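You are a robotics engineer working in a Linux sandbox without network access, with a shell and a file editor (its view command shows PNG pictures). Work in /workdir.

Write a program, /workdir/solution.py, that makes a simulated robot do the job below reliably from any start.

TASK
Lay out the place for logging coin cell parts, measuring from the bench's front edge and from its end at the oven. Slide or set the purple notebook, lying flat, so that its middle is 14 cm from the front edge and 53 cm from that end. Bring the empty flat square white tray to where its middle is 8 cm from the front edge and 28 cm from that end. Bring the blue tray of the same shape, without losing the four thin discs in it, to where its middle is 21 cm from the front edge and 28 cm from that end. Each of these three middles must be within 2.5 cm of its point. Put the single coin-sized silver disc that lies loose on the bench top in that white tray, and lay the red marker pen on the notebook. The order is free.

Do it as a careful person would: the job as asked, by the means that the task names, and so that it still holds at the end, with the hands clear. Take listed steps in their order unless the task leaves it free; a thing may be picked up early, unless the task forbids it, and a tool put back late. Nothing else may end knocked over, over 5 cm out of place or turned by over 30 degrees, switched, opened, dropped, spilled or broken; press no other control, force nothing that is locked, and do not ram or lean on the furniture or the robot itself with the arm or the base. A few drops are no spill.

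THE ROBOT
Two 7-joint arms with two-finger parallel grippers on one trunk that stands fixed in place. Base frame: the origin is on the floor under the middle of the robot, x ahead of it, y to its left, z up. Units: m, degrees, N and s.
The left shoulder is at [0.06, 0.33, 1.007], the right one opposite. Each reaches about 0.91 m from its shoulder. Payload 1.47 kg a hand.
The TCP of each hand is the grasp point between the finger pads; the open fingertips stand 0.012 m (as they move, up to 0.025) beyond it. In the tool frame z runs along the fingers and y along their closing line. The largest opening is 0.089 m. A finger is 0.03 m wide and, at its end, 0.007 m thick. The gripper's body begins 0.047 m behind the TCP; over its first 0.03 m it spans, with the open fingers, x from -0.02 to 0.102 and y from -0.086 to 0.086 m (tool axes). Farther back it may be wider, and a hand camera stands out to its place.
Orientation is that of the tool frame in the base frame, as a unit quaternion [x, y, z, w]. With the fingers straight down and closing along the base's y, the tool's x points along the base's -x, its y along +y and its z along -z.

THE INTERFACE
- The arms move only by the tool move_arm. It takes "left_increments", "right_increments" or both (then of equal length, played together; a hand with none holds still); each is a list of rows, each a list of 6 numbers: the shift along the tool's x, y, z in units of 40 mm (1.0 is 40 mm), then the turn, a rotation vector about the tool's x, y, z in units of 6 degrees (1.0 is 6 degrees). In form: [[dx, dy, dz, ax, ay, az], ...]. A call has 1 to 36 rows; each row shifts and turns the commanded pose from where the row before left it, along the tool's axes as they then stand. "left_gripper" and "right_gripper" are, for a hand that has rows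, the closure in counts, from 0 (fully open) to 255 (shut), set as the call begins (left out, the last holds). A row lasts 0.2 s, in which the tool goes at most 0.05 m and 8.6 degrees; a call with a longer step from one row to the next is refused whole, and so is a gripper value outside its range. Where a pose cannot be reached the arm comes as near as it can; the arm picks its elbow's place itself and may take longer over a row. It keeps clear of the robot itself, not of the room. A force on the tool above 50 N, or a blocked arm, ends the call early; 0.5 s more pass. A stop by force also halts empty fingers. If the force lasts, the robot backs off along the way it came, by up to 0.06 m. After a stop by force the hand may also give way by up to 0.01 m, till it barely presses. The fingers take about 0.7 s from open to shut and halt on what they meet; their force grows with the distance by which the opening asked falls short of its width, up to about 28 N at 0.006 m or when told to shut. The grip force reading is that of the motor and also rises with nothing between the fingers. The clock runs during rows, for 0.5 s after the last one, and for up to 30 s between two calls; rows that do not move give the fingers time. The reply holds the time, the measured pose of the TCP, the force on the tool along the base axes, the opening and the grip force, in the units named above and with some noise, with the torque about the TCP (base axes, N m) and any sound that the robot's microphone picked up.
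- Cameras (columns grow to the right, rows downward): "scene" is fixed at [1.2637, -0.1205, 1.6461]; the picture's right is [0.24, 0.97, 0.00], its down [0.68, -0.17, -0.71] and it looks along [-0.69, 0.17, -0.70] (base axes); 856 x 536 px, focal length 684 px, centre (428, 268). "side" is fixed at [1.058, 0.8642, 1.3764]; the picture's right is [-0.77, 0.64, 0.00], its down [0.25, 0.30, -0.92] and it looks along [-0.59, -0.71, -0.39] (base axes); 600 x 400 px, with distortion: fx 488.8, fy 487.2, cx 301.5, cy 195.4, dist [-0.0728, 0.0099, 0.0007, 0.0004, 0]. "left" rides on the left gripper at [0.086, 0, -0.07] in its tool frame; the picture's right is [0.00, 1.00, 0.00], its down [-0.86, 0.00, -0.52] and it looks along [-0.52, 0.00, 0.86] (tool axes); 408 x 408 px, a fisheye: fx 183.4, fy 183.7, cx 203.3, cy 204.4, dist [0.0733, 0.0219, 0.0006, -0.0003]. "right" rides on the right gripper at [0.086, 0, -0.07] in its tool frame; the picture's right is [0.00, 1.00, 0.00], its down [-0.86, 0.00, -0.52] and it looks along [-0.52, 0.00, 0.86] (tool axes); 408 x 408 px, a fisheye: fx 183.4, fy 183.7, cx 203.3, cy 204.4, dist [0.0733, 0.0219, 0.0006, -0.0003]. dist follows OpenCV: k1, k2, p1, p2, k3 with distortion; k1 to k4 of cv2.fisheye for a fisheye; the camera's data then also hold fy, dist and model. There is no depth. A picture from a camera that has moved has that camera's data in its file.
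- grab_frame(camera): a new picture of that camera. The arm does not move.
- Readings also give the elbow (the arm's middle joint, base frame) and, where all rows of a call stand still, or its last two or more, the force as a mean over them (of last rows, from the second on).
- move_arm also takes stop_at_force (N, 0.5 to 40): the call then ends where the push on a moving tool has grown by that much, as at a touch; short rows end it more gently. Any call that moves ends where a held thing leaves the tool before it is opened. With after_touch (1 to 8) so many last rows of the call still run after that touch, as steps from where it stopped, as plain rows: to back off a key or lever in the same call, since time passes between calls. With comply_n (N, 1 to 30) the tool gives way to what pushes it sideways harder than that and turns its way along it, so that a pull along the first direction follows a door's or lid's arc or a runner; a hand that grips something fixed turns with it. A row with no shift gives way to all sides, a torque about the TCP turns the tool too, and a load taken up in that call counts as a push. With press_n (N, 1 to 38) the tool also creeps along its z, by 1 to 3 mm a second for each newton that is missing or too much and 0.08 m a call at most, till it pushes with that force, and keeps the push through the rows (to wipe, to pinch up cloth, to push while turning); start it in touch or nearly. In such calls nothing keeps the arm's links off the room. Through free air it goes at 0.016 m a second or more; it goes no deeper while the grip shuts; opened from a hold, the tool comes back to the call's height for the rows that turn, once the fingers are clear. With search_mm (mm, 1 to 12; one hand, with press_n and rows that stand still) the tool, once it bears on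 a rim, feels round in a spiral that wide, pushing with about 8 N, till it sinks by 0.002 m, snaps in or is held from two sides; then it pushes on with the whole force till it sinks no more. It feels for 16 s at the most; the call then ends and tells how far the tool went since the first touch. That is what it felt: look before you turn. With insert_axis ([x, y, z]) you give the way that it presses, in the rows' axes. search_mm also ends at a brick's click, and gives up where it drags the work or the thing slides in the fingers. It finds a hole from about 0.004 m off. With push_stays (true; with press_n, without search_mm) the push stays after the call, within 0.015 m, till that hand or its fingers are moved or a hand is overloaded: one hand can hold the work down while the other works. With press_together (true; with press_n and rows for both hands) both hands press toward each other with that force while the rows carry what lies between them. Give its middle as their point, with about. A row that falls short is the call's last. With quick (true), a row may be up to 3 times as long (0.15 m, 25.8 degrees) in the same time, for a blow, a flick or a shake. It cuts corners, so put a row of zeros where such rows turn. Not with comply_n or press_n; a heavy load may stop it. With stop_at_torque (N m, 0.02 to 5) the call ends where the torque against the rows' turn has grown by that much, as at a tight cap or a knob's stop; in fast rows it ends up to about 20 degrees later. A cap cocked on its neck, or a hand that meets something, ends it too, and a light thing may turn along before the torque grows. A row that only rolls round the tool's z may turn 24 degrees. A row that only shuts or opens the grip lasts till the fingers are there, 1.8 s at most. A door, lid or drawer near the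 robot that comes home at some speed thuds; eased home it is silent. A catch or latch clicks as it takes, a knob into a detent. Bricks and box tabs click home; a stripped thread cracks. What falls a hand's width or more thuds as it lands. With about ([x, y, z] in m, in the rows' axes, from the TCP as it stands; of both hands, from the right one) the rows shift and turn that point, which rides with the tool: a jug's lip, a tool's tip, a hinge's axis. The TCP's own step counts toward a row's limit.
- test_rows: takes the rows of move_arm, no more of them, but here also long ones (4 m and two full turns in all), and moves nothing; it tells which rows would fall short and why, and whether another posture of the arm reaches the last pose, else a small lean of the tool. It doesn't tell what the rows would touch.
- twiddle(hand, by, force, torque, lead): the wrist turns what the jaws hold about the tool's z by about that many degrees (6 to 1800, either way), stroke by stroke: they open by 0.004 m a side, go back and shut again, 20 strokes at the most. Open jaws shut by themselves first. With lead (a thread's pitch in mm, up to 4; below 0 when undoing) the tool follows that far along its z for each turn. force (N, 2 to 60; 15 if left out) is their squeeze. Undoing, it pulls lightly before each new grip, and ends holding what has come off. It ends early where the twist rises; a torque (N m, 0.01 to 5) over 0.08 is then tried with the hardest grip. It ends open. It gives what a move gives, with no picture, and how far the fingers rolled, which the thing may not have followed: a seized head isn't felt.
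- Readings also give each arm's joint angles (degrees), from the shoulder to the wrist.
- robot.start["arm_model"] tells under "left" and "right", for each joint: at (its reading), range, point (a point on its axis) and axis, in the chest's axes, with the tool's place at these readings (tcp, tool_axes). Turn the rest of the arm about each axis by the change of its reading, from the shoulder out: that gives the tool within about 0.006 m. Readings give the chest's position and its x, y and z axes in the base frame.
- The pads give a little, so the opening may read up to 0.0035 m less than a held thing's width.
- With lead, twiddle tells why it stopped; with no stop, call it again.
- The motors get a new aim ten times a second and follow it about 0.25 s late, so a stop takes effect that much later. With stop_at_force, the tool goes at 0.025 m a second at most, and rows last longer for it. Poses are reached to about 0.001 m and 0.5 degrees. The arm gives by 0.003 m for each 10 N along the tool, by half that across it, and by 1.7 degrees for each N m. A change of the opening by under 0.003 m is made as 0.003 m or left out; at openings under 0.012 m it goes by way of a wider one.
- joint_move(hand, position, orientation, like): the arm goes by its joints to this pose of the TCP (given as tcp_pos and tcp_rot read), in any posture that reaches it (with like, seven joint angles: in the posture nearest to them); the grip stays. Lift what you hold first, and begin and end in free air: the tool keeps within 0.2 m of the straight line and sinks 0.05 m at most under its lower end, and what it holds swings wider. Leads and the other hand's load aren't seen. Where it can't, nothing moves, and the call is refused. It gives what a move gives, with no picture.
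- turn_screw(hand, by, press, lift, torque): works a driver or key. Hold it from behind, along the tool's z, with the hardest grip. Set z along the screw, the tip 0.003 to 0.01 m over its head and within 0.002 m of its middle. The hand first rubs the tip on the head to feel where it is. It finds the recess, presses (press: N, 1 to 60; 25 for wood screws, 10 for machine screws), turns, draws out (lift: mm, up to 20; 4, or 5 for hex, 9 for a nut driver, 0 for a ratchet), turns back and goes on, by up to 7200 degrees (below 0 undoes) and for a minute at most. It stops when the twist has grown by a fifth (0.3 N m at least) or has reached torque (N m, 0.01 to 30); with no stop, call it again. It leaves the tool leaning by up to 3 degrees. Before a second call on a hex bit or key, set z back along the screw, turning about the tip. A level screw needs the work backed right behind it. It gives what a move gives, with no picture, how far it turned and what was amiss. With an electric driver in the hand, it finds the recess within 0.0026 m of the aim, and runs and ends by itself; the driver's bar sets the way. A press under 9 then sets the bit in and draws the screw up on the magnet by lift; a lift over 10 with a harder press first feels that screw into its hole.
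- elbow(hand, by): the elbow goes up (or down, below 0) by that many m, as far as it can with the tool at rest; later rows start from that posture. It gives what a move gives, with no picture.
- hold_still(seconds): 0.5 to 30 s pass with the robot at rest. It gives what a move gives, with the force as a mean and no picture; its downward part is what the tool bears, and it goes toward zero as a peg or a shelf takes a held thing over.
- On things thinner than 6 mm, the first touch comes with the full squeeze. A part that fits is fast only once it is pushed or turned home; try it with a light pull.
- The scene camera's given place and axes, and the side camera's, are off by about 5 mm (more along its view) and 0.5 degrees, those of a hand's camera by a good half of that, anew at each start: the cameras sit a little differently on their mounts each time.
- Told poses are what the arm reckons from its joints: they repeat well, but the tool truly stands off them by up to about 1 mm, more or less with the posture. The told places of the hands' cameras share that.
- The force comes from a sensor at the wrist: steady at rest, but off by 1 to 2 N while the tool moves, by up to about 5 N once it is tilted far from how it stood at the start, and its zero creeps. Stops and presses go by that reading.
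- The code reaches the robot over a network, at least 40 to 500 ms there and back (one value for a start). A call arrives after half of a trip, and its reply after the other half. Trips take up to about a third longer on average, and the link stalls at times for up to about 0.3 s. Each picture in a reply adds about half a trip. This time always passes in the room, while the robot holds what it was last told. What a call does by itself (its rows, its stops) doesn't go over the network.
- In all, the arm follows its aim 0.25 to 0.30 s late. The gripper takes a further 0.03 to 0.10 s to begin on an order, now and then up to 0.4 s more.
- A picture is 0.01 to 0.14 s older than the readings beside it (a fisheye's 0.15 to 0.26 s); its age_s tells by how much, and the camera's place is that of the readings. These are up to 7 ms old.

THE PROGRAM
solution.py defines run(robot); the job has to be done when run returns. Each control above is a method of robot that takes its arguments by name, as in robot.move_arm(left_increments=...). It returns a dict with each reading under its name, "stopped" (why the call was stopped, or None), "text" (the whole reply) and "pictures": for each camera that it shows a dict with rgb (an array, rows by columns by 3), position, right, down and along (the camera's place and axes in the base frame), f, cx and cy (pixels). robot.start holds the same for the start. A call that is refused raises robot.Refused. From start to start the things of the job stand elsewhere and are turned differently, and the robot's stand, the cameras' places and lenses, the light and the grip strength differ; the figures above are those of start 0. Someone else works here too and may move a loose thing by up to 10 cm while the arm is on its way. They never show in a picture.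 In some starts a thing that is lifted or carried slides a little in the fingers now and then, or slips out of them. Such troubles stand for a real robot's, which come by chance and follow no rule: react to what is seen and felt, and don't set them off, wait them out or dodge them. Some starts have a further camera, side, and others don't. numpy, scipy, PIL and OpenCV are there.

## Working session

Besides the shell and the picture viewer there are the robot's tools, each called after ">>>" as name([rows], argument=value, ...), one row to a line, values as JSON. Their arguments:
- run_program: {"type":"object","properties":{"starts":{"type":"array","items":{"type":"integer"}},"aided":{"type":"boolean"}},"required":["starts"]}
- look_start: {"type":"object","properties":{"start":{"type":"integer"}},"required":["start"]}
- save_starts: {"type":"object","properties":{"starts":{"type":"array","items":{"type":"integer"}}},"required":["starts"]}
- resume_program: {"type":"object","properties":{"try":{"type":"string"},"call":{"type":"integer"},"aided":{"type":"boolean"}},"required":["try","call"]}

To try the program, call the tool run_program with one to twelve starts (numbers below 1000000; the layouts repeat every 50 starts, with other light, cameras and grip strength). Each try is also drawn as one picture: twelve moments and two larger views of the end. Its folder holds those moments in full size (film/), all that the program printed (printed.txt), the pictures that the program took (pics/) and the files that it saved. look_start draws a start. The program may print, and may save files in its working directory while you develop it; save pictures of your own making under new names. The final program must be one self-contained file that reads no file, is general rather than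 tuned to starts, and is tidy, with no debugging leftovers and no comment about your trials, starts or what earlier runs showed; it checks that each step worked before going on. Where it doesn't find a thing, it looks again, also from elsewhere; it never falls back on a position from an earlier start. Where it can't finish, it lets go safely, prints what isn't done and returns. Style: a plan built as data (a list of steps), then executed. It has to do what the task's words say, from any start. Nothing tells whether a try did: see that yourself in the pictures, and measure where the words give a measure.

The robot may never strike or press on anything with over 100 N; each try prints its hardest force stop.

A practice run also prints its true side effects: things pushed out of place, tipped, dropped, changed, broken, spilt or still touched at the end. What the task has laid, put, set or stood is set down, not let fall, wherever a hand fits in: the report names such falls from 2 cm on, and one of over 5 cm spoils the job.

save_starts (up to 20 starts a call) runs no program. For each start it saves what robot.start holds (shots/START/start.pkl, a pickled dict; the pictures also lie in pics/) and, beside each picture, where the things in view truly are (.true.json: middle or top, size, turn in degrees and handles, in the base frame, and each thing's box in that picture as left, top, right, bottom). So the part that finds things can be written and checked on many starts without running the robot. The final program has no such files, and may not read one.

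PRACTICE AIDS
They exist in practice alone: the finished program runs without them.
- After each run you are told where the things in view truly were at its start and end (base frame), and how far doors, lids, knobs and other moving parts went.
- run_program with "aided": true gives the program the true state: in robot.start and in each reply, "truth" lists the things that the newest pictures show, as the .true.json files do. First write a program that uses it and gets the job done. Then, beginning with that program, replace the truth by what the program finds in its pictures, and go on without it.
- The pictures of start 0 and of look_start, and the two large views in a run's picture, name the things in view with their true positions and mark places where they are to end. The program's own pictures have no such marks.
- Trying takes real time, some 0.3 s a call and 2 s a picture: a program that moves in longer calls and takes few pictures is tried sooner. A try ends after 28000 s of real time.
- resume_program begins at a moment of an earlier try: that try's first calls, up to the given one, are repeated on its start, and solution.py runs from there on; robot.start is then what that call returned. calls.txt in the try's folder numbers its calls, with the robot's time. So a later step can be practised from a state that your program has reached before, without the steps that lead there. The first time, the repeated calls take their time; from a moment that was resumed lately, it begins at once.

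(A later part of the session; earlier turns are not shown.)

>>> run_program(starts=[27,50,51,52,53,57,62,72,74,76], aided=true)

```text
start 27: the program ran to its end; ended at 232 s after 144 calls; force stops 0; side effects: none; picture: runs/016_start27/film.png
truly, at the start (base frame, m): notebook middle [0.576, 0.426, 0.866], turned -90.0 degrees; front strip of the bench top [0.57, 0.6, 0.86], turned -90.0 degrees; cell parts tray middle [0.501, -0.27, 0.867], turned 138.0 degrees; cell parts tray middle [0.659, -0.3, 0.867], turned 62.0 degrees; coin cell can middle [0.7, -0.017, 0.861], turned -50.0 degrees; marker pen middle [0.551, -0.055, 0.869], turned 174.0 degrees; stirring rod middle [0.73, 0.15, 0.863], turned -88.0 degrees; coin cell spacer middle [0.638, -0.308, 0.864], turned 62.0 degrees; coin cell spacer middle [0.653, -0.279, 0.864], turned 62.0 degrees; coin cell spacer middle [0.665, -0.323, 0.864], turned 62.0 degrees
truly, at the end (base frame, m): notebook middle [0.582, 0.084, 0.866], turned -90.0 degrees; front strip of the bench top [0.57, 0.6, 0.86], turned -90.0 degrees; cell parts tray middle [0.513, -0.17, 0.867], turned 180.0 degrees; cell parts tray middle [0.644, -0.172, 0.867], turned 90.0 degrees; coin cell can middle [0.51, -0.168, 0.865], turned -47.0 degrees; marker pen middle [0.588, 0.084, 0.882], turned 180.0 degrees; coin cell spacer middle [0.629, -0.188, 0.864], turned 90.0 degrees; coin cell spacer middle [0.629, -0.155, 0.864], turned 90.0 degrees; coin cell spacer middle [0.66, -0.188, 0.864], turned 90.0 degrees; coin cell spacer middle [0.66, -0.155, 0.864], turned 90.0 degrees; stirring rod middle [0.73, 0.15, 0.863], turned -88.0 degrees
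truly, parts that move: mixer cup slides from 0 (shut) to 3 (open) mm: -0 at the start, -0 to -0 on the way, -0 at the end; stirrer plate heat dial turns from 270 (shut) to 0 (open) degrees: 270 at the start, 270 to 270 on the way, 270 at the end; top bench unit drawer slides from 0 (shut) to 475 (open) mm: 0 at the start, 0 to 0 on the way, 0 at the end; stirrer plate stir dial turns from 0 (shut) to 180 (open) degrees: 0 at the start, 0 to 0 on the way, 0 at the end; pellet press power button slides from 0 (shut) to 2 (open) mm: -0 at the start, -0 to -0 on the way, -0 at the end; pellet press release button slides from 0 (shut) to 2 (open) mm: -0 at the start, -0 to -0 on the way, -0 at the end; pellet press start button slides from 0 (shut) to 2 (open) mm: -0 at the start, -0 to -0 on the way, -0 at the end; pellet press guard door turns from 0 (shut) to 115 (open) degrees: 0 at the start, 0 to 0 on the way, 0 at the end
blue tray: the right hand has no proper hold (opening 0.0000 m)
Done: everything is in its place.

start 50: the program ran to its end; ended at 303 s after 160 calls; force stops 0; side effects: none; picture: runs/016_start50/film.png
truly, at the start (base frame, m): notebook middle [0.569, 0.314, 0.866], turned -90.0 degrees; front strip of the bench top [0.62, 0.6, 0.86], turned -90.0 degrees; cell parts tray middle [0.52, -0.27, 0.867], turned 154.0 degrees; cell parts tray middle [0.724, -0.29, 0.867], turned 46.0 degrees; coin cell can middle [0.738, -0.058, 0.861], turned 43.0 degrees; marker pen middle [0.611, -0.049, 0.869], turned -1.0 degrees; stirring rod middle [0.78, 0.15, 0.863], turned -88.0 degrees; coin cell spacer middle [0.701, -0.292, 0.864], turned 46.0 degrees; pellet press power button middle [0.88, 0.095, 0.955], slid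 to -0.0 (shut 0.0, open 0.002); coin cell spacer middle [0.724, -0.268, 0.864], turned 46.0 degrees; coin cell spacer middle [0.724, -0.313, 0.864], turned 46.0 degrees; pellet press release button middle [0.907, 0.095, 0.976], slid to -0.0 (shut 0.0, open 0.002); mixer cup middle [0.87, -0.07, 0.942], slid to -0.0 (shut 0.0, open 0.003); coin cell spacer middle [0.747, -0.29, 0.864], turned 46.0 degrees; vortex mixer middle [0.867, -0.07, 0.897], turned -90.0 degrees
truly, at the end (base frame, m): notebook middle [0.62, 0.092, 0.866], turned -85.0 degrees; front strip of the bench top [0.62, 0.6, 0.86], turned -90.0 degrees; cell parts tray middle [0.563, -0.167, 0.867], turned 180.0 degrees; cell parts tray middle [0.693, -0.172, 0.867], turned 90.0 degrees; coin cell can middle [0.563, -0.167, 0.865], turned 82.0 degrees; marker pen middle [0.624, 0.088, 0.882], turned 5.0 degrees; coin cell spacer middle [0.678, -0.188, 0.864], turned 90.0 degrees; coin cell spacer middle [0.678, -0.155, 0.864], turned 90.0 degrees; coin cell spacer middle [0.709, -0.188, 0.864], turned 90.0 degrees; coin cell spacer middle [0.709, -0.155, 0.864], turned 90.0 degrees; stirring rod middle [0.78, 0.15, 0.863], turned -88.0 degrees
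truly, parts that move: pellet press power button slides from 0 (shut) to 2 (open) mm: -0 at the start, -0 to -0 on the way, -0 at the end; pellet press release button slides from 0 (shut) to 2 (open) mm: -0 at the start, -0 to -0 on the way, -0 at the end; mixer cup slides from 0 (shut) to 3 (open) mm: -0 at the start, -0 to -0 on the way, -0 at the end; top bench unit drawer slides from 0 (shut) to 475 (open) mm: 0 at the start, 0 to 0 on the way, 0 at the end; stirrer plate heat dial turns from 270 (shut) to 0 (open) degrees: 270 at the start, 270 to 270 on the way, 270 at the end; stirrer plate stir dial turns from 0 (shut) to 180 (open) degrees: 0 at the start, 0 to 0 on the way, 0 at the end; pellet press start button slides from 0 (shut) to 2 (open) mm: -0 at the start, -0 to -0 on the way, -0 at the end; pellet press guard door turns from 0 (shut) to 115 (open) degrees: 0 at the start, 0 to 0 on the way, 0 at the end
marker pen: the left hand has no proper hold (opening 0.0000 m)
silver disc: the right hand has no proper hold (opening 0.0000 m)
Done: everything is in its place.

start 51: the program ran to its end; ended at 200 s after 132 calls; force stops 0; side effects: none; picture: runs/016_start51/film.png
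truly, at the start (base frame, m): notebook middle [0.655, 0.518, 0.866], turned -90.0 degrees; front strip of the bench top [0.67, 0.65, 0.86], turned -90.0 degrees; cell parts tray middle [0.608, -0.206, 0.867], turned 115.0 degrees; cell parts tray middle [0.76, -0.235, 0.867], turned -101.0 degrees; coin cell can middle [0.79, -0.014, 0.861], turned 82.0 degrees; marker pen middle [0.691, -0.031, 0.869], turned -3.0 degrees
truly, at the end (base frame, m): notebook middle [0.678, 0.137, 0.866], turned -95.0 degrees; front strip of the bench top [0.67, 0.65, 0.86], turned -90.0 degrees; cell parts tray middle [0.612, -0.118, 0.867], turned 90.0 degrees; cell parts tray middle [0.741, -0.117, 0.867], turned -90.0 degrees; coin cell can middle [0.612, -0.117, 0.865], turned 88.0 degrees; marker pen middle [0.679, 0.133, 0.882], turned -4.0 degrees; coin cell spacer middle [0.725, -0.133, 0.864], turned -90.0 degrees; coin cell spacer middle [0.725, -0.1, 0.864], turned -90.0 degrees; coin cell spacer middle [0.756, -0.133, 0.864], turned -90.0 degrees
truly, parts that move: mixer cup slides from 0 (shut) to 3 (open) mm: -0 at the start, -0 to -0 on the way, -0 at the end; stirrer plate heat dial turns from 270 (shut) to 0 (open) degrees: 270 at the start, 270 to 270 on the way, 270 at the end; stirrer plate stir dial turns from 0 (shut) to 180 (open) degrees: 0 at the start, 0 to 0 on the way, 0 at the end; top bench unit drawer slides from 0 (shut) to 475 (open) mm: 0 at the start, 0 to 0 on the way, 0 at the end; pellet press power button slides from 0 (shut) to 2 (open) mm: -0 at the start, -0 to -0 on the way, -0 at the end; pellet press release button slides from 0 (shut) to 2 (open) mm: -0 at the start, -0 to -0 on the way, -0 at the end; pellet press start button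 slides from 0 (shut) to 2 (open) mm: -0 at the start, -0 to -0 on the way, -0 at the end; pellet press guard door turns from 0 (shut) to 115 (open) degrees: 0 at the start, 0 to 0 on the way, 0 at the end
Done: everything is in its place.

start 52: the program ran to its end; ended at 222 s after 148 calls; force stops 0; side effects: none; picture: runs/016_start52/film.png
truly, at the start (base frame, m): notebook middle [0.676, 0.522, 0.866], turned -90.0 degrees; front strip of the bench top [0.67, 0.65, 0.86], turned -90.0 degrees; cell parts tray middle [0.613, -0.22, 0.867], turned -89.0 degrees; cell parts tray middle [0.77, -0.217, 0.867], turned 111.0 degrees; coin cell can middle [0.772, -0.005, 0.861], turned -9.0 degrees; marker pen middle [0.61, -0.015, 0.869], turned -15.0 degrees; coin cell spacer middle [0.75, -0.208, 0.864], turned 111.0 degrees; coin cell spacer middle [0.762, -0.238, 0.864], turned 111.0 degrees; coin cell spacer middle [0.779, -0.196, 0.864], turned 111.0 degrees; coin cell spacer middle [0.791, -0.227, 0.864], turned 111.0 degrees; stirring rod middle [0.83, 0.2, 0.863], turned -88.0 degrees
truly, at the end (base frame, m): notebook middle [0.669, 0.137, 0.866], turned -96.0 degrees; front strip of the bench top [0.67, 0.65, 0.86], turned -90.0 degrees; cell parts tray middle [0.611, -0.119, 0.867], turned -90.0 degrees; cell parts tray middle [0.739, -0.118, 0.867], turned 90.0 degrees; coin cell can middle [0.611, -0.117, 0.865], turned -12.0 degrees; marker pen middle [0.673, 0.132, 0.882], turned -7.0 degrees; coin cell spacer middle [0.724, -0.135, 0.864], turned 90.0 degrees; coin cell spacer middle [0.724, -0.102, 0.864], turned 90.0 degrees; coin cell spacer middle [0.755, -0.135, 0.864], turned 90.0 degrees; coin cell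 spacer middle [0.755, -0.102, 0.864], turned 90.0 degrees
truly, parts that move: mixer cup slides from 0 (shut) to 3 (open) mm: -0 at the start, -0 to -0 on the way, -0 at the end; stirrer plate heat dial turns from 270 (shut) to 0 (open) degrees: 270 at the start, 270 to 270 on the way, 270 at the end; stirrer plate stir dial turns from 0 (shut) to 180 (open) degrees: 0 at the start, 0 to 0 on the way, 0 at the end; top bench unit drawer slides from 0 (shut) to 475 (open) mm: 0 at the start, 0 to 0 on the way, 0 at the end; pellet press power button slides from 0 (shut) to 2 (open) mm: -0 at the start, -0 to -0 on the way, -0 at the end; pellet press release button slides from 0 (shut) to 2 (open) mm: -0 at the start, -0 to -0 on the way, -0 at the end; pellet press start button slides from 0 (shut) to 2 (open) mm: -0 at the start, -0 to -0 on the way, -0 at the end; pellet press guard door turns from 0 (shut) to 115 (open) degrees: 0 at the start, 0 to 0 on the way, 0 at the end
white tray: the right hand has no proper hold (opening 0.0000 m)
Done: everything is in its place.

start 53: the program ran to its end; ended at 212 s after 119 calls; force stops 0; side effects: none; picture: runs/016_start53/film.png
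truly, at the start (base frame, m): notebook middle [0.506, 0.379, 0.866], turned -90.0 degrees; front strip of the bench top [0.57, 0.6, 0.86], turned -90.0 degrees; cell parts tray middle [0.576, -0.325, 0.867], turned 168.0 degrees; cell parts tray middle [0.688, -0.282, 0.867], turned -5.0 degrees; coin cell can middle [0.599, -0.248, 0.861], turned 10.0 degrees; marker pen middle [0.566, -0.093, 0.869], turned -179.0 degrees; coin cell spacer middle [0.672, -0.266, 0.864], turned -5.0 degrees; coin cell spacer middle [0.67, -0.297, 0.864], turned -5.0 degrees; coin cell spacer middle [0.705, -0.269, 0.864], turned -5.0 degrees; coin cell spacer middle [0.702, -0.3, 0.864], turned -5.0 degrees; stirring rod middle [0.73, 0.15, 0.863], turned -88.0 degrees
truly, at the end (base frame, m): notebook middle [0.571, 0.09, 0.866], turned -82.0 degrees; front strip of the bench top [0.57, 0.6, 0.86], turned -90.0 degrees; cell parts tray middle [0.512, -0.167, 0.867], turned 180.0 degrees; cell parts tray middle [0.644, -0.17, 0.867], turned 0.0 degrees; coin cell can middle [0.511, -0.167, 0.865], turned 10.0 degrees; marker pen middle [0.577, 0.086, 0.882], turned -173.0 degrees; coin cell spacer middle [0.626, -0.187, 0.864], turned 0.0 degrees; coin cell spacer middle [0.626, -0.156, 0.864], turned 0.0 degrees; coin cell spacer middle [0.659, -0.187, 0.864], turned 0.0 degrees; coin cell spacer middle [0.66, -0.155, 0.864], turned 0.0 degrees; stirring rod middle [0.73, 0.15, 0.863], turned -88.0 degrees
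truly, parts that move: mixer cup slides from 0 (shut) to 3 (open) mm: -0 at the start, -0 to -0 on the way, -0 at the end; stirrer plate heat dial turns from 270 (shut) to 0 (open) degrees: 270 at the start, 270 to 270 on the way, 270 at the end; top bench unit drawer slides from 0 (shut) to 475 (open) mm: 0 at the start, 0 to 0 on the way, 0 at the end; stirrer plate stir dial turns from 0 (shut) to 180 (open) degrees: 0 at the start, 0 to 0 on the way, 0 at the end; pellet press power button slides from 0 (shut) to 2 (open) mm: -0 at the start, -0 to -0 on the way, -0 at the end; pellet press release button slides from 0 (shut) to 2 (open) mm: -0 at the start, -0 to -0 on the way, -0 at the end; pellet press start button slides from 0 (shut) to 2 (open) mm: -0 at the start, -0 to -0 on the way, -0 at the end; pellet press guard door turns from 0 (shut) to 115 (open) degrees: 0 at the start, 0 to 0 on the way, 0 at the end
marker pen: the marker pen is not where it was last seen
Done: everything is in its place.

start 57: the program ran to its end; ended at 216 s after 135 calls; force stops 0; side effects: none; picture: runs/016_start57/film.png
truly, at the start (base frame, m): notebook middle [0.676, 0.4, 0.866], turned -90.0 degrees; front strip of the bench top [0.67, 0.7, 0.86], turned -90.0 degrees; cell parts tray middle [0.633, -0.172, 0.867], turned -175.0 degrees; cell parts tray middle [0.749, -0.187, 0.867], turned -163.0 degrees; coin cell can middle [0.772, 0.008, 0.861], turned 104.0 degrees; marker pen middle [0.61, 0.035, 0.869], turned -15.0 degrees; coin cell spacer middle [0.729, -0.176, 0.864], turned -163.0 degrees; coin cell spacer middle [0.738, -0.206, 0.864], turned -163.0 degrees
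truly, at the end (base frame, m): notebook middle [0.673, 0.184, 0.866], turned -95.0 degrees; front strip of the bench top [0.67, 0.7, 0.86], turned -90.0 degrees; cell parts tray middle [0.61, -0.066, 0.867], turned -180.0 degrees; cell parts tray middle [0.738, -0.065, 0.867], turned -179.0 degrees; coin cell can middle [0.608, -0.066, 0.865], turned 109.0 degrees; marker pen middle [0.676, 0.179, 0.882], turned -4.0 degrees; coin cell spacer middle [0.722, -0.081, 0.864], turned -179.0 degrees
truly, parts that move: mixer cup slides from 0 (shut) to 3 (open) mm: -0 at the start, -0 to -0 on the way, -0 at the end; stirrer plate heat dial turns from 270 (shut) to 0 (open) degrees: 270 at the start, 270 to 270 on the way, 270 at the end; stirrer plate stir dial turns from 0 (shut) to 180 (open) degrees: 0 at the start, 0 to 0 on the way, 0 at the end; top bench unit drawer slides from 0 (shut) to 475 (open) mm: 0 at the start, 0 to 0 on the way, 0 at the end; pellet press power button slides from 0 (shut) to 2 (open) mm: -0 at the start, -0 to -0 on the way, -0 at the end; pellet press guard door turns from 0 (shut) to 115 (open) degrees: 0 at the start, 0 to 0 on the way, 0 at the end; pellet press start button slides from 0 (shut) to 2 (open) mm: -0 at the start, -0 to -0 on the way, -0 at the end; pellet press release button slides from 0 (shut) to 2 (open) mm: -0 at the start, -0 to -0 on the way, -0 at the end
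Done: everything is in its place.

start 62: the program ran to its end; ended at 198 s after 119 calls; force stops 0; side effects: none; picture: runs/016_start62/film.png
truly, at the start (base frame, m): notebook middle [0.603, 0.39, 0.866], turned -90.0 degrees; front strip of the bench top [0.57, 0.65, 0.86], turned -90.0 degrees; cell parts tray middle [0.497, -0.276, 0.867], turned 145.0 degrees; cell parts tray middle [0.632, -0.253, 0.867], turned 177.0 degrees; coin cell can middle [0.44, 0.14, 0.861], turned -74.0 degrees; marker pen middle [0.51, -0.015, 0.869], turned -15.0 degrees
truly, at the end (base frame, m): notebook middle [0.576, 0.139, 0.866], turned -90.0 degrees; front strip of the bench top [0.57, 0.65, 0.86], turned -90.0 degrees; cell parts tray middle [0.511, -0.119, 0.867], turned -180.0 degrees; cell parts tray middle [0.641, -0.118, 0.867], turned 180.0 degrees; coin cell can middle [0.51, -0.122, 0.865], turned -75.0 degrees; marker pen middle [0.58, 0.137, 0.882], turned 0.0 degrees; coin cell spacer middle [0.625, -0.133, 0.864], turned 180.0 degrees; coin cell spacer middle [0.625, -0.102, 0.864], turned 180.0 degrees; coin cell spacer middle [0.658, -0.133, 0.864], turned 180.0 degrees; coin cell spacer middle [0.658, -0.102, 0.864], turned 180.0 degrees; stirring rod middle [0.73, 0.2, 0.863], turned -88.0 degrees
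truly, parts that move: mixer cup slides from 0 (shut) to 3 (open) mm: -0 at the start, -0 to -0 on the way, -0 at the end; stirrer plate heat dial turns from 270 (shut) to 0 (open) degrees: 270 at the start, 270 to 270 on the way, 270 at the end; stirrer plate stir dial turns from 0 (shut) to 180 (open) degrees: 0 at the start, 0 to 0 on the way, 0 at the end; top bench unit drawer slides from 0 (shut) to 475 (open) mm: 0 at the start, 0 to 0 on the way, 0 at the end; pellet press power button slides from 0 (shut) to 2 (open) mm: -0 at the start, -0 to -0 on the way, -0 at the end; pellet press release button slides from 0 (shut) to 2 (open) mm: -0 at the start, -0 to -0 on the way, -0 at the end; pellet press start button slides from 0 (shut) to 2 (open) mm: -0 at the start, -0 to -0 on the way, -0 at the end; pellet press guard door turns from 0 (shut) to 115 (open) degrees: 0 at the start, 0 to 0 on the way, 0 at the end
Done: everything is in its place.

start 72: the program ran to its end; ended at 236 s after 131 calls; force stops 0; side effects: none; picture: runs/016_start72/film.png
truly, at the start (base frame, m): notebook middle [0.613, 0.222, 0.866], turned -90.0 degrees; front strip of the bench top [0.67, 0.7, 0.86], turned -90.0 degrees; cell parts tray middle [0.597, -0.161, 0.867], turned 103.0 degrees; cell parts tray middle [0.798, -0.178, 0.867], turned 98.0 degrees; coin cell can middle [0.781, 0.0, 0.861], turned 101.0 degrees; marker pen middle [0.687, 0.004, 0.869], turned 2.0 degrees
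truly, at the end (base frame, m): notebook middle [0.67, 0.193, 0.866], turned -90.0 degrees; front strip of the bench top [0.67, 0.7, 0.86], turned -90.0 degrees; cell parts tray middle [0.61, -0.067, 0.867], turned 90.0 degrees; cell parts tray middle [0.741, -0.067, 0.867], turned 90.0 degrees; coin cell can middle [0.608, -0.069, 0.865], turned 86.0 degrees; marker pen middle [0.673, 0.188, 0.882], turned 0.0 degrees; coin cell spacer middle [0.726, -0.084, 0.864], turned 90.0 degrees
truly, parts that move: mixer cup slides from 0 (shut) to 3 (open) mm: -0 at the start, -0 to -0 on the way, -0 at the end; stirrer plate heat dial turns from 270 (shut) to 0 (open) degrees: 270 at the start, 270 to 270 on the way, 270 at the end; stirrer plate stir dial turns from 0 (shut) to 180 (open) degrees: 0 at the start, 0 to 0 on the way, 0 at the end; top bench unit drawer slides from 0 (shut) to 475 (open) mm: 0 at the start, 0 to 0 on the way, 0 at the end; pellet press power button slides from 0 (shut) to 2 (open) mm: -0 at the start, -0 to -0 on the way, -0 at the end; pellet press release button slides from 0 (shut) to 2 (open) mm: -0 at the start, -0 to -0 on the way, -0 at the end; pellet press start button slides from 0 (shut) to 2 (open) mm: -0 at the start, -0 to -0 on the way, -0 at the end; pellet press guard door turns from 0 (shut) to 115 (open) degrees: 0 at the start, 0 to 0 on the way, 0 at the end
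Done: everything is in its place.

start 74: the program ran to its end; ended at 263 s after 145 calls; force stops 0; side effects: none; picture: runs/016_start74/film.png
truly, at the start (base frame, m): notebook middle [0.604, 0.389, 0.866], turned -90.0 degrees; front strip of the bench top [0.67, 0.65, 0.86], turned -90.0 degrees; cell parts tray middle [0.631, -0.279, 0.867], turned 134.0 degrees; cell parts tray middle [0.772, -0.27, 0.867], turned 50.0 degrees; coin cell can middle [0.791, -0.003, 0.861], turned 15.0 degrees; marker pen middle [0.543, 0.081, 0.869], turned 90.0 degrees; coin cell spacer middle [0.75, -0.273, 0.864], turned 50.0 degrees; coin cell spacer middle [0.771, -0.248, 0.864], turned 50.0 degrees; coin cell spacer middle [0.773, -0.293, 0.864], turned 50.0 degrees; coin cell spacer middle [0.794, -0.268, 0.864], turned 50.0 degrees
truly, at the end (base frame, m): notebook middle [0.669, 0.139, 0.866], turned -85.0 degrees; front strip of the bench top [0.67, 0.65, 0.86], turned -90.0 degrees; cell parts tray middle [0.609, -0.116, 0.867], turned 90.0 degrees; cell parts tray middle [0.74, -0.118, 0.867], turned 90.0 degrees; coin cell can middle [0.607, -0.117, 0.865], turned 26.0 degrees; marker pen middle [0.675, 0.138, 0.882], turned -176.0 degrees; coin cell spacer middle [0.726, -0.135, 0.864], turned 90.0 degrees; coin cell spacer middle [0.726, -0.102, 0.864], turned 91.0 degrees; coin cell spacer middle [0.757, -0.135, 0.864], turned 91.0 degrees
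truly, parts that move: mixer cup slides from 0 (shut) to 3 (open) mm: -0 at the start, -0 to -0 on the way, -0 at the end; stirrer plate heat dial turns from 270 (shut) to 0 (open) degrees: 270 at the start, 270 to 270 on the way, 270 at the end; stirrer plate stir dial turns from 0 (shut) to 180 (open) degrees: 0 at the start, 0 to 0 on the way, 0 at the end; top bench unit drawer slides from 0 (shut) to 475 (open) mm: 0 at the start, 0 to 0 on the way, 0 at the end; pellet press power button slides from 0 (shut) to 2 (open) mm: -0 at the start, -0 to -0 on the way, -0 at the end; pellet press release button slides from 0 (shut) to 2 (open) mm: -0 at the start, -0 to -0 on the way, -0 at the end; pellet press start button slides from 0 (shut) to 2 (open) mm: -0 at the start, -0 to -0 on the way, -0 at the end; pellet press guard door turns from 0 (shut) to 115 (open) degrees: 0 at the start, 0 to 0 on the way, 0 at the end
Done: everything is in its place.

start 76: the program ran to its end; ended at 202 s after 128 calls; force stops 0; side effects: none; picture: runs/016_start76/film.png
truly, at the start (base frame, m): notebook middle [0.649, 0.248, 0.866], turned -90.0 degrees; front strip of the bench top [0.67, 0.65, 0.86], turned -90.0 degrees; cell parts tray middle [0.591, -0.218, 0.867], turned 11.0 degrees; cell parts tray middle [0.742, -0.213, 0.867], turned -6.0 degrees; coin cell can middle [0.79, -0.007, 0.861], turned 12.0 degrees; marker pen middle [0.61, -0.015, 0.869], turned -15.0 degrees; coin cell spacer middle [0.723, -0.227, 0.864], turned -6.0 degrees; coin cell spacer middle [0.727, -0.196, 0.864], turned -6.0 degrees; coin cell spacer middle [0.756, -0.231, 0.864], turned -6.0 degrees; coin cell spacer middle [0.759, -0.2, 0.864], turned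 -6.0 degrees
truly, at the end (base frame, m): notebook middle [0.667, 0.14, 0.866], turned -86.0 degrees; front strip of the bench top [0.67, 0.65, 0.86], turned -90.0 degrees; cell parts tray middle [0.611, -0.118, 0.867], turned 0.0 degrees; cell parts tray middle [0.74, -0.119, 0.867], turned 0.0 degrees; coin cell can middle [0.61, -0.114, 0.865], turned 26.0 degrees; marker pen middle [0.672, 0.135, 0.882], turned 4.0 degrees; coin cell spacer middle [0.723, -0.134, 0.864], turned 0.0 degrees; coin cell spacer middle [0.723, -0.103, 0.864], turned 0.0 degrees; coin cell spacer middle [0.756, -0.134, 0.864], turned 0.0 degrees; coin cell spacer middle [0.756, -0.103, 0.864], turned 0.0 degrees
truly, parts that move: mixer cup slides from 0 (shut) to 3 (open) mm: -0 at the start, -0 to -0 on the way, -0 at the end; stirrer plate heat dial turns from 270 (shut) to 0 (open) degrees: 270 at the start, 270 to 270 on the way, 270 at the end; stirrer plate stir dial turns from 0 (shut) to 180 (open) degrees: 0 at the start, 0 to 0 on the way, 0 at the end; top bench unit drawer slides from 0 (shut) to 475 (open) mm: 0 at the start, 0 to 0 on the way, 0 at the end; pellet press power button slides from 0 (shut) to 2 (open) mm: -0 at the start, -0 to -0 on the way, -0 at the end; pellet press release button slides from 0 (shut) to 2 (open) mm: -0 at the start, -0 to -0 on the way, -0 at the end; pellet press start button slides from 0 (shut) to 2 (open) mm: -0 at the start, -0 to -0 on the way, -0 at the end; pellet press guard door turns from 0 (shut) to 115 (open) degrees: 0 at the start, 0 to 0 on the way, 0 at the end
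Done: everything is in its place.
```

```bash
cd /workdir; ls; cat dev/build.sh; wc -l src/*.py; cat src/a_head.py
```

```text
dev
pics
runs
shots
solution.py
src
start0
#!/bin/bash
cd /workdir
case $1 in
dev) cat src/a_head.py src/b_vision.py src/c_hands.py src/d_job.py dev/hook.py > solution.py;;
final) cat src/a_head.py src/b_vision.py src/c_hands.py src/d_job.py > solution.py;;
esac
python3 -c "import ast;ast.parse(open('solution.py').read())" && wc -l solution.py
  193 src/a_head.py
    6 src/b_stub.py
  334 src/b_vision.py
  226 src/c_hands.py
  521 src/d_job.py
 1280 total
"""Lay out the place for logging coin cell parts.

The hand cameras measure the bench's corner and find the five things. PLAN says
what goes where. Each step is looked at before and after it is done, and is done
again if it did not work. Lengths are in metres and angles in degrees.
"""
from dataclasses import dataclass, replace
from itertools import combinations, product

import cv2
import numpy as np
from scipy.optimize import least_squares
from scipy.spatial.transform import Rotation

NOTEBOOK, PEN, DISC = "notebook", "marker pen", "silver disc"
WHITE_TRAY, BLUE_TRAY = "white tray", "blue tray"


@dataclass(frozen=True)
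class Step:
    action: str           # "slide" or "carry"
    thing: str
    point: tuple = None   # where its middle goes: (from the front edge, from the oven end)
    onto: str = None      # or the thing that it goes on or in


PLAN = [
    Step("slide", NOTEBOOK, point=(0.14, 0.53)),
    Step("carry", PEN, onto=NOTEBOOK),
    Step("carry", WHITE_TRAY, point=(0.08, 0.28)),
    Step("carry", DISC, onto=WHITE_TRAY),
    Step("carry", BLUE_TRAY, point=(0.21, 0.28)),
]


@dataclass(frozen=True)
class Shape:
    length: float
    width: float
    height: float
    corner: float         # radius of the outline's corners
    floor: float = None   # height of the face that other things can lie on


@dataclass(frozen=True)
class Grip:
    approach: float       # opening on the way down
    release: float        # opening that lets go
    tips: float           # height of the fingertips over the thing's foot
    depth: float          # how far the tips reach below the line of contact
    held: tuple           # least and greatest opening with the thing between the pads
    max_lean: float = 40  # of the fingers from the vertical


@dataclass(frozen=True)
class Press:
    opening: float        # of the fingers whose tips draw the thing along
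    force: float          # in newtons
    off_middle: tuple     # how far from the thing's middle they may press


TRAY_SHAPE = Shape(0.085, 0.080, 0.014, 0.008, floor=0.004)
TRAY_WALL = 0.003
TRAY_GRIP = Grip(0.026, 0.020, 0.0065, 0.006, (0.001, 0.008))
SHAPES = {
    NOTEBOOK: Shape(0.210, 0.155, 0.013, 0.003, floor=0.013),
    PEN: Shape(0.135, 0.018, 0.018, 0.003),
    DISC: Shape(0.020, 0.020, 0.003, 0.010),
    WHITE_TRAY: TRAY_SHAPE,
    BLUE_TRAY: TRAY_SHAPE,
}
GRIPS = {
    PEN: Grip(0.042, 0.036, 0.002, 0.007, (0.013, 0.024)),
    DISC: Grip(0.040, 0.030, 0.0, 0.003, (0.014, 0.023), max_lean=0),
    WHITE_TRAY: TRAY_GRIP,
    BLUE_TRAY: TRAY_GRIP,
}
PRESSES = {
    NOTEBOOK: Press(0.040, 10.0, (0.0, 0.02, 0.04)),
    PEN: Press(0.0, 4.0, (0.0,)),
    DISC: Press(0.0, 4.0, (0.0,)),
}
THIN_DISCS = 4            # in the blue tray

BENCH_HEIGHT = 0.86       # serves for the first pictures, until the top has been felt
STRIP_DEPTH = 0.31        # the bench is free this far from its front edge
STRIP_LENGTH = 1.15       # and is searched this far from its end
LOW_GEAR = (0.40, 0.105)  # up to this depth, what stands behind the strip is lower than this

HOVER = 0.05              # fingertips over the bench between places
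CARRY_GAP = 0.007         # a carried thing passes this far over what lies under it
AIM_TOLERANCE = 0.010     # a middle is brought this near to its point
KEEP_TOLERANCE = 0.015    # and has to stay this near: the task's 2.5 cm, less the error of measuring
SURPRISE = 0.015          # a thing this far from where it was thought calls for new plans
TRIES = 12                # of one step
REVIEWS = 4               # of the whole place


class Trouble(Exception):
    """An action did not go as meant."""


# ---------------------------------------------------------------- geometry

def unit(angle):
    return np.array([np.cos(np.radians(angle)), np.sin(np.radians(angle))])


def turned(points, angle):
    c, s = unit(angle)
    return np.asarray(points) @ np.array([[c, s], [-s, c]])


def bearing(vector):
    return float(np.degrees(np.arctan2(vector[1], vector[0])))


def wrap(angle, period=360.0):
    return (angle + period / 2) % period - period / 2


def distance(a, b):
    return float(np.linalg.norm(np.subtract(a, b)))


@dataclass(frozen=True, eq=False)
class Spot:
    """Where a thing lies: its middle, the way its length runs, its foot over the bench."""
    shape: Shape
    xy: np.ndarray
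    yaw: float = 0.0
    foot: float = 0.0

    @property
    def top(self):
        return self.foot + self.shape.height

    @property
    def core(self):
        """Half sizes of the rectangle through the centres of the rounded corners."""
        return np.array([self.shape.length, self.shape.width]) / 2 - self.shape.corner

    def gap(self, points):
        """Distance of points from the outline, below zero inside it."""
        q = np.abs(turned(np.asarray(points) - self.xy, -self.yaw)) - self.core
        outside = np.linalg.norm(np.maximum(q, 0), axis=-1)
        return outside + np.minimum(q.max(axis=-1), 0) - self.shape.corner

    def outline(self):
        """Points round the outline, about a centimetre apart."""
        points = []
        for side, (a, b) in enumerate([self.core, self.core[::-1]] * 2):
            straight = [(a + self.shape.corner, t) for t in np.linspace(-b, b, int(b / 0.005) + 2)]
            points.append(turned(straight + [(a, b) + self.shape.corner * unit(45)], 90 * side))
        return self.xy + turned(np.vstack(points), self.yaw)

    def clearance(self, other):
        return float(min(self.gap(other.outline()).min(), other.gap(self.outline()).min()))

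    def holds(self, other):
        """Whether the other thing's middle lies on or in this one."""
        return self.shape.floor is not None and other.shape.floor is None and self.gap(other.xy) < 0


def sweep(stops, stride=0.015):
    """The spots that a thing passes on straight ways between the stops."""
    passed = [stops[0]]
    for a, b in zip(stops, stops[1:]):
        n = round(np.ceil(max(distance(a.xy, b.xy) / stride, abs(b.yaw - a.yaw) / 10) - 0.001))
        passed += [replace(b, xy=a.xy + t * (b.xy - a.xy), yaw=a.yaw + t * (b.yaw - a.yaw))
                   for t in np.arange(1, n + 1) / n]
    return passed


@dataclass(frozen=True, eq=False)
class Bench:
    """The bench's corner at the oven, the way from its front edge to its back, its height."""
    corner: np.ndarray
    yaw: float
    z: float

    def at(self, depth, along):
        return self.corner + turned(np.stack(np.broadcast_arrays(depth, along), axis=-1), self.yaw)

    def measure(self, xy):
        """(from the front edge, from the oven end) of points."""
        return turned(np.asarray(xy) - self.corner, -self.yaw)

    def in_strip(self, xy, margin=0.0):
        local = self.measure(xy)
        return np.all((local > margin) & (local < np.array([STRIP_DEPTH, STRIP_LENGTH]) - margin), axis=-1)
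```

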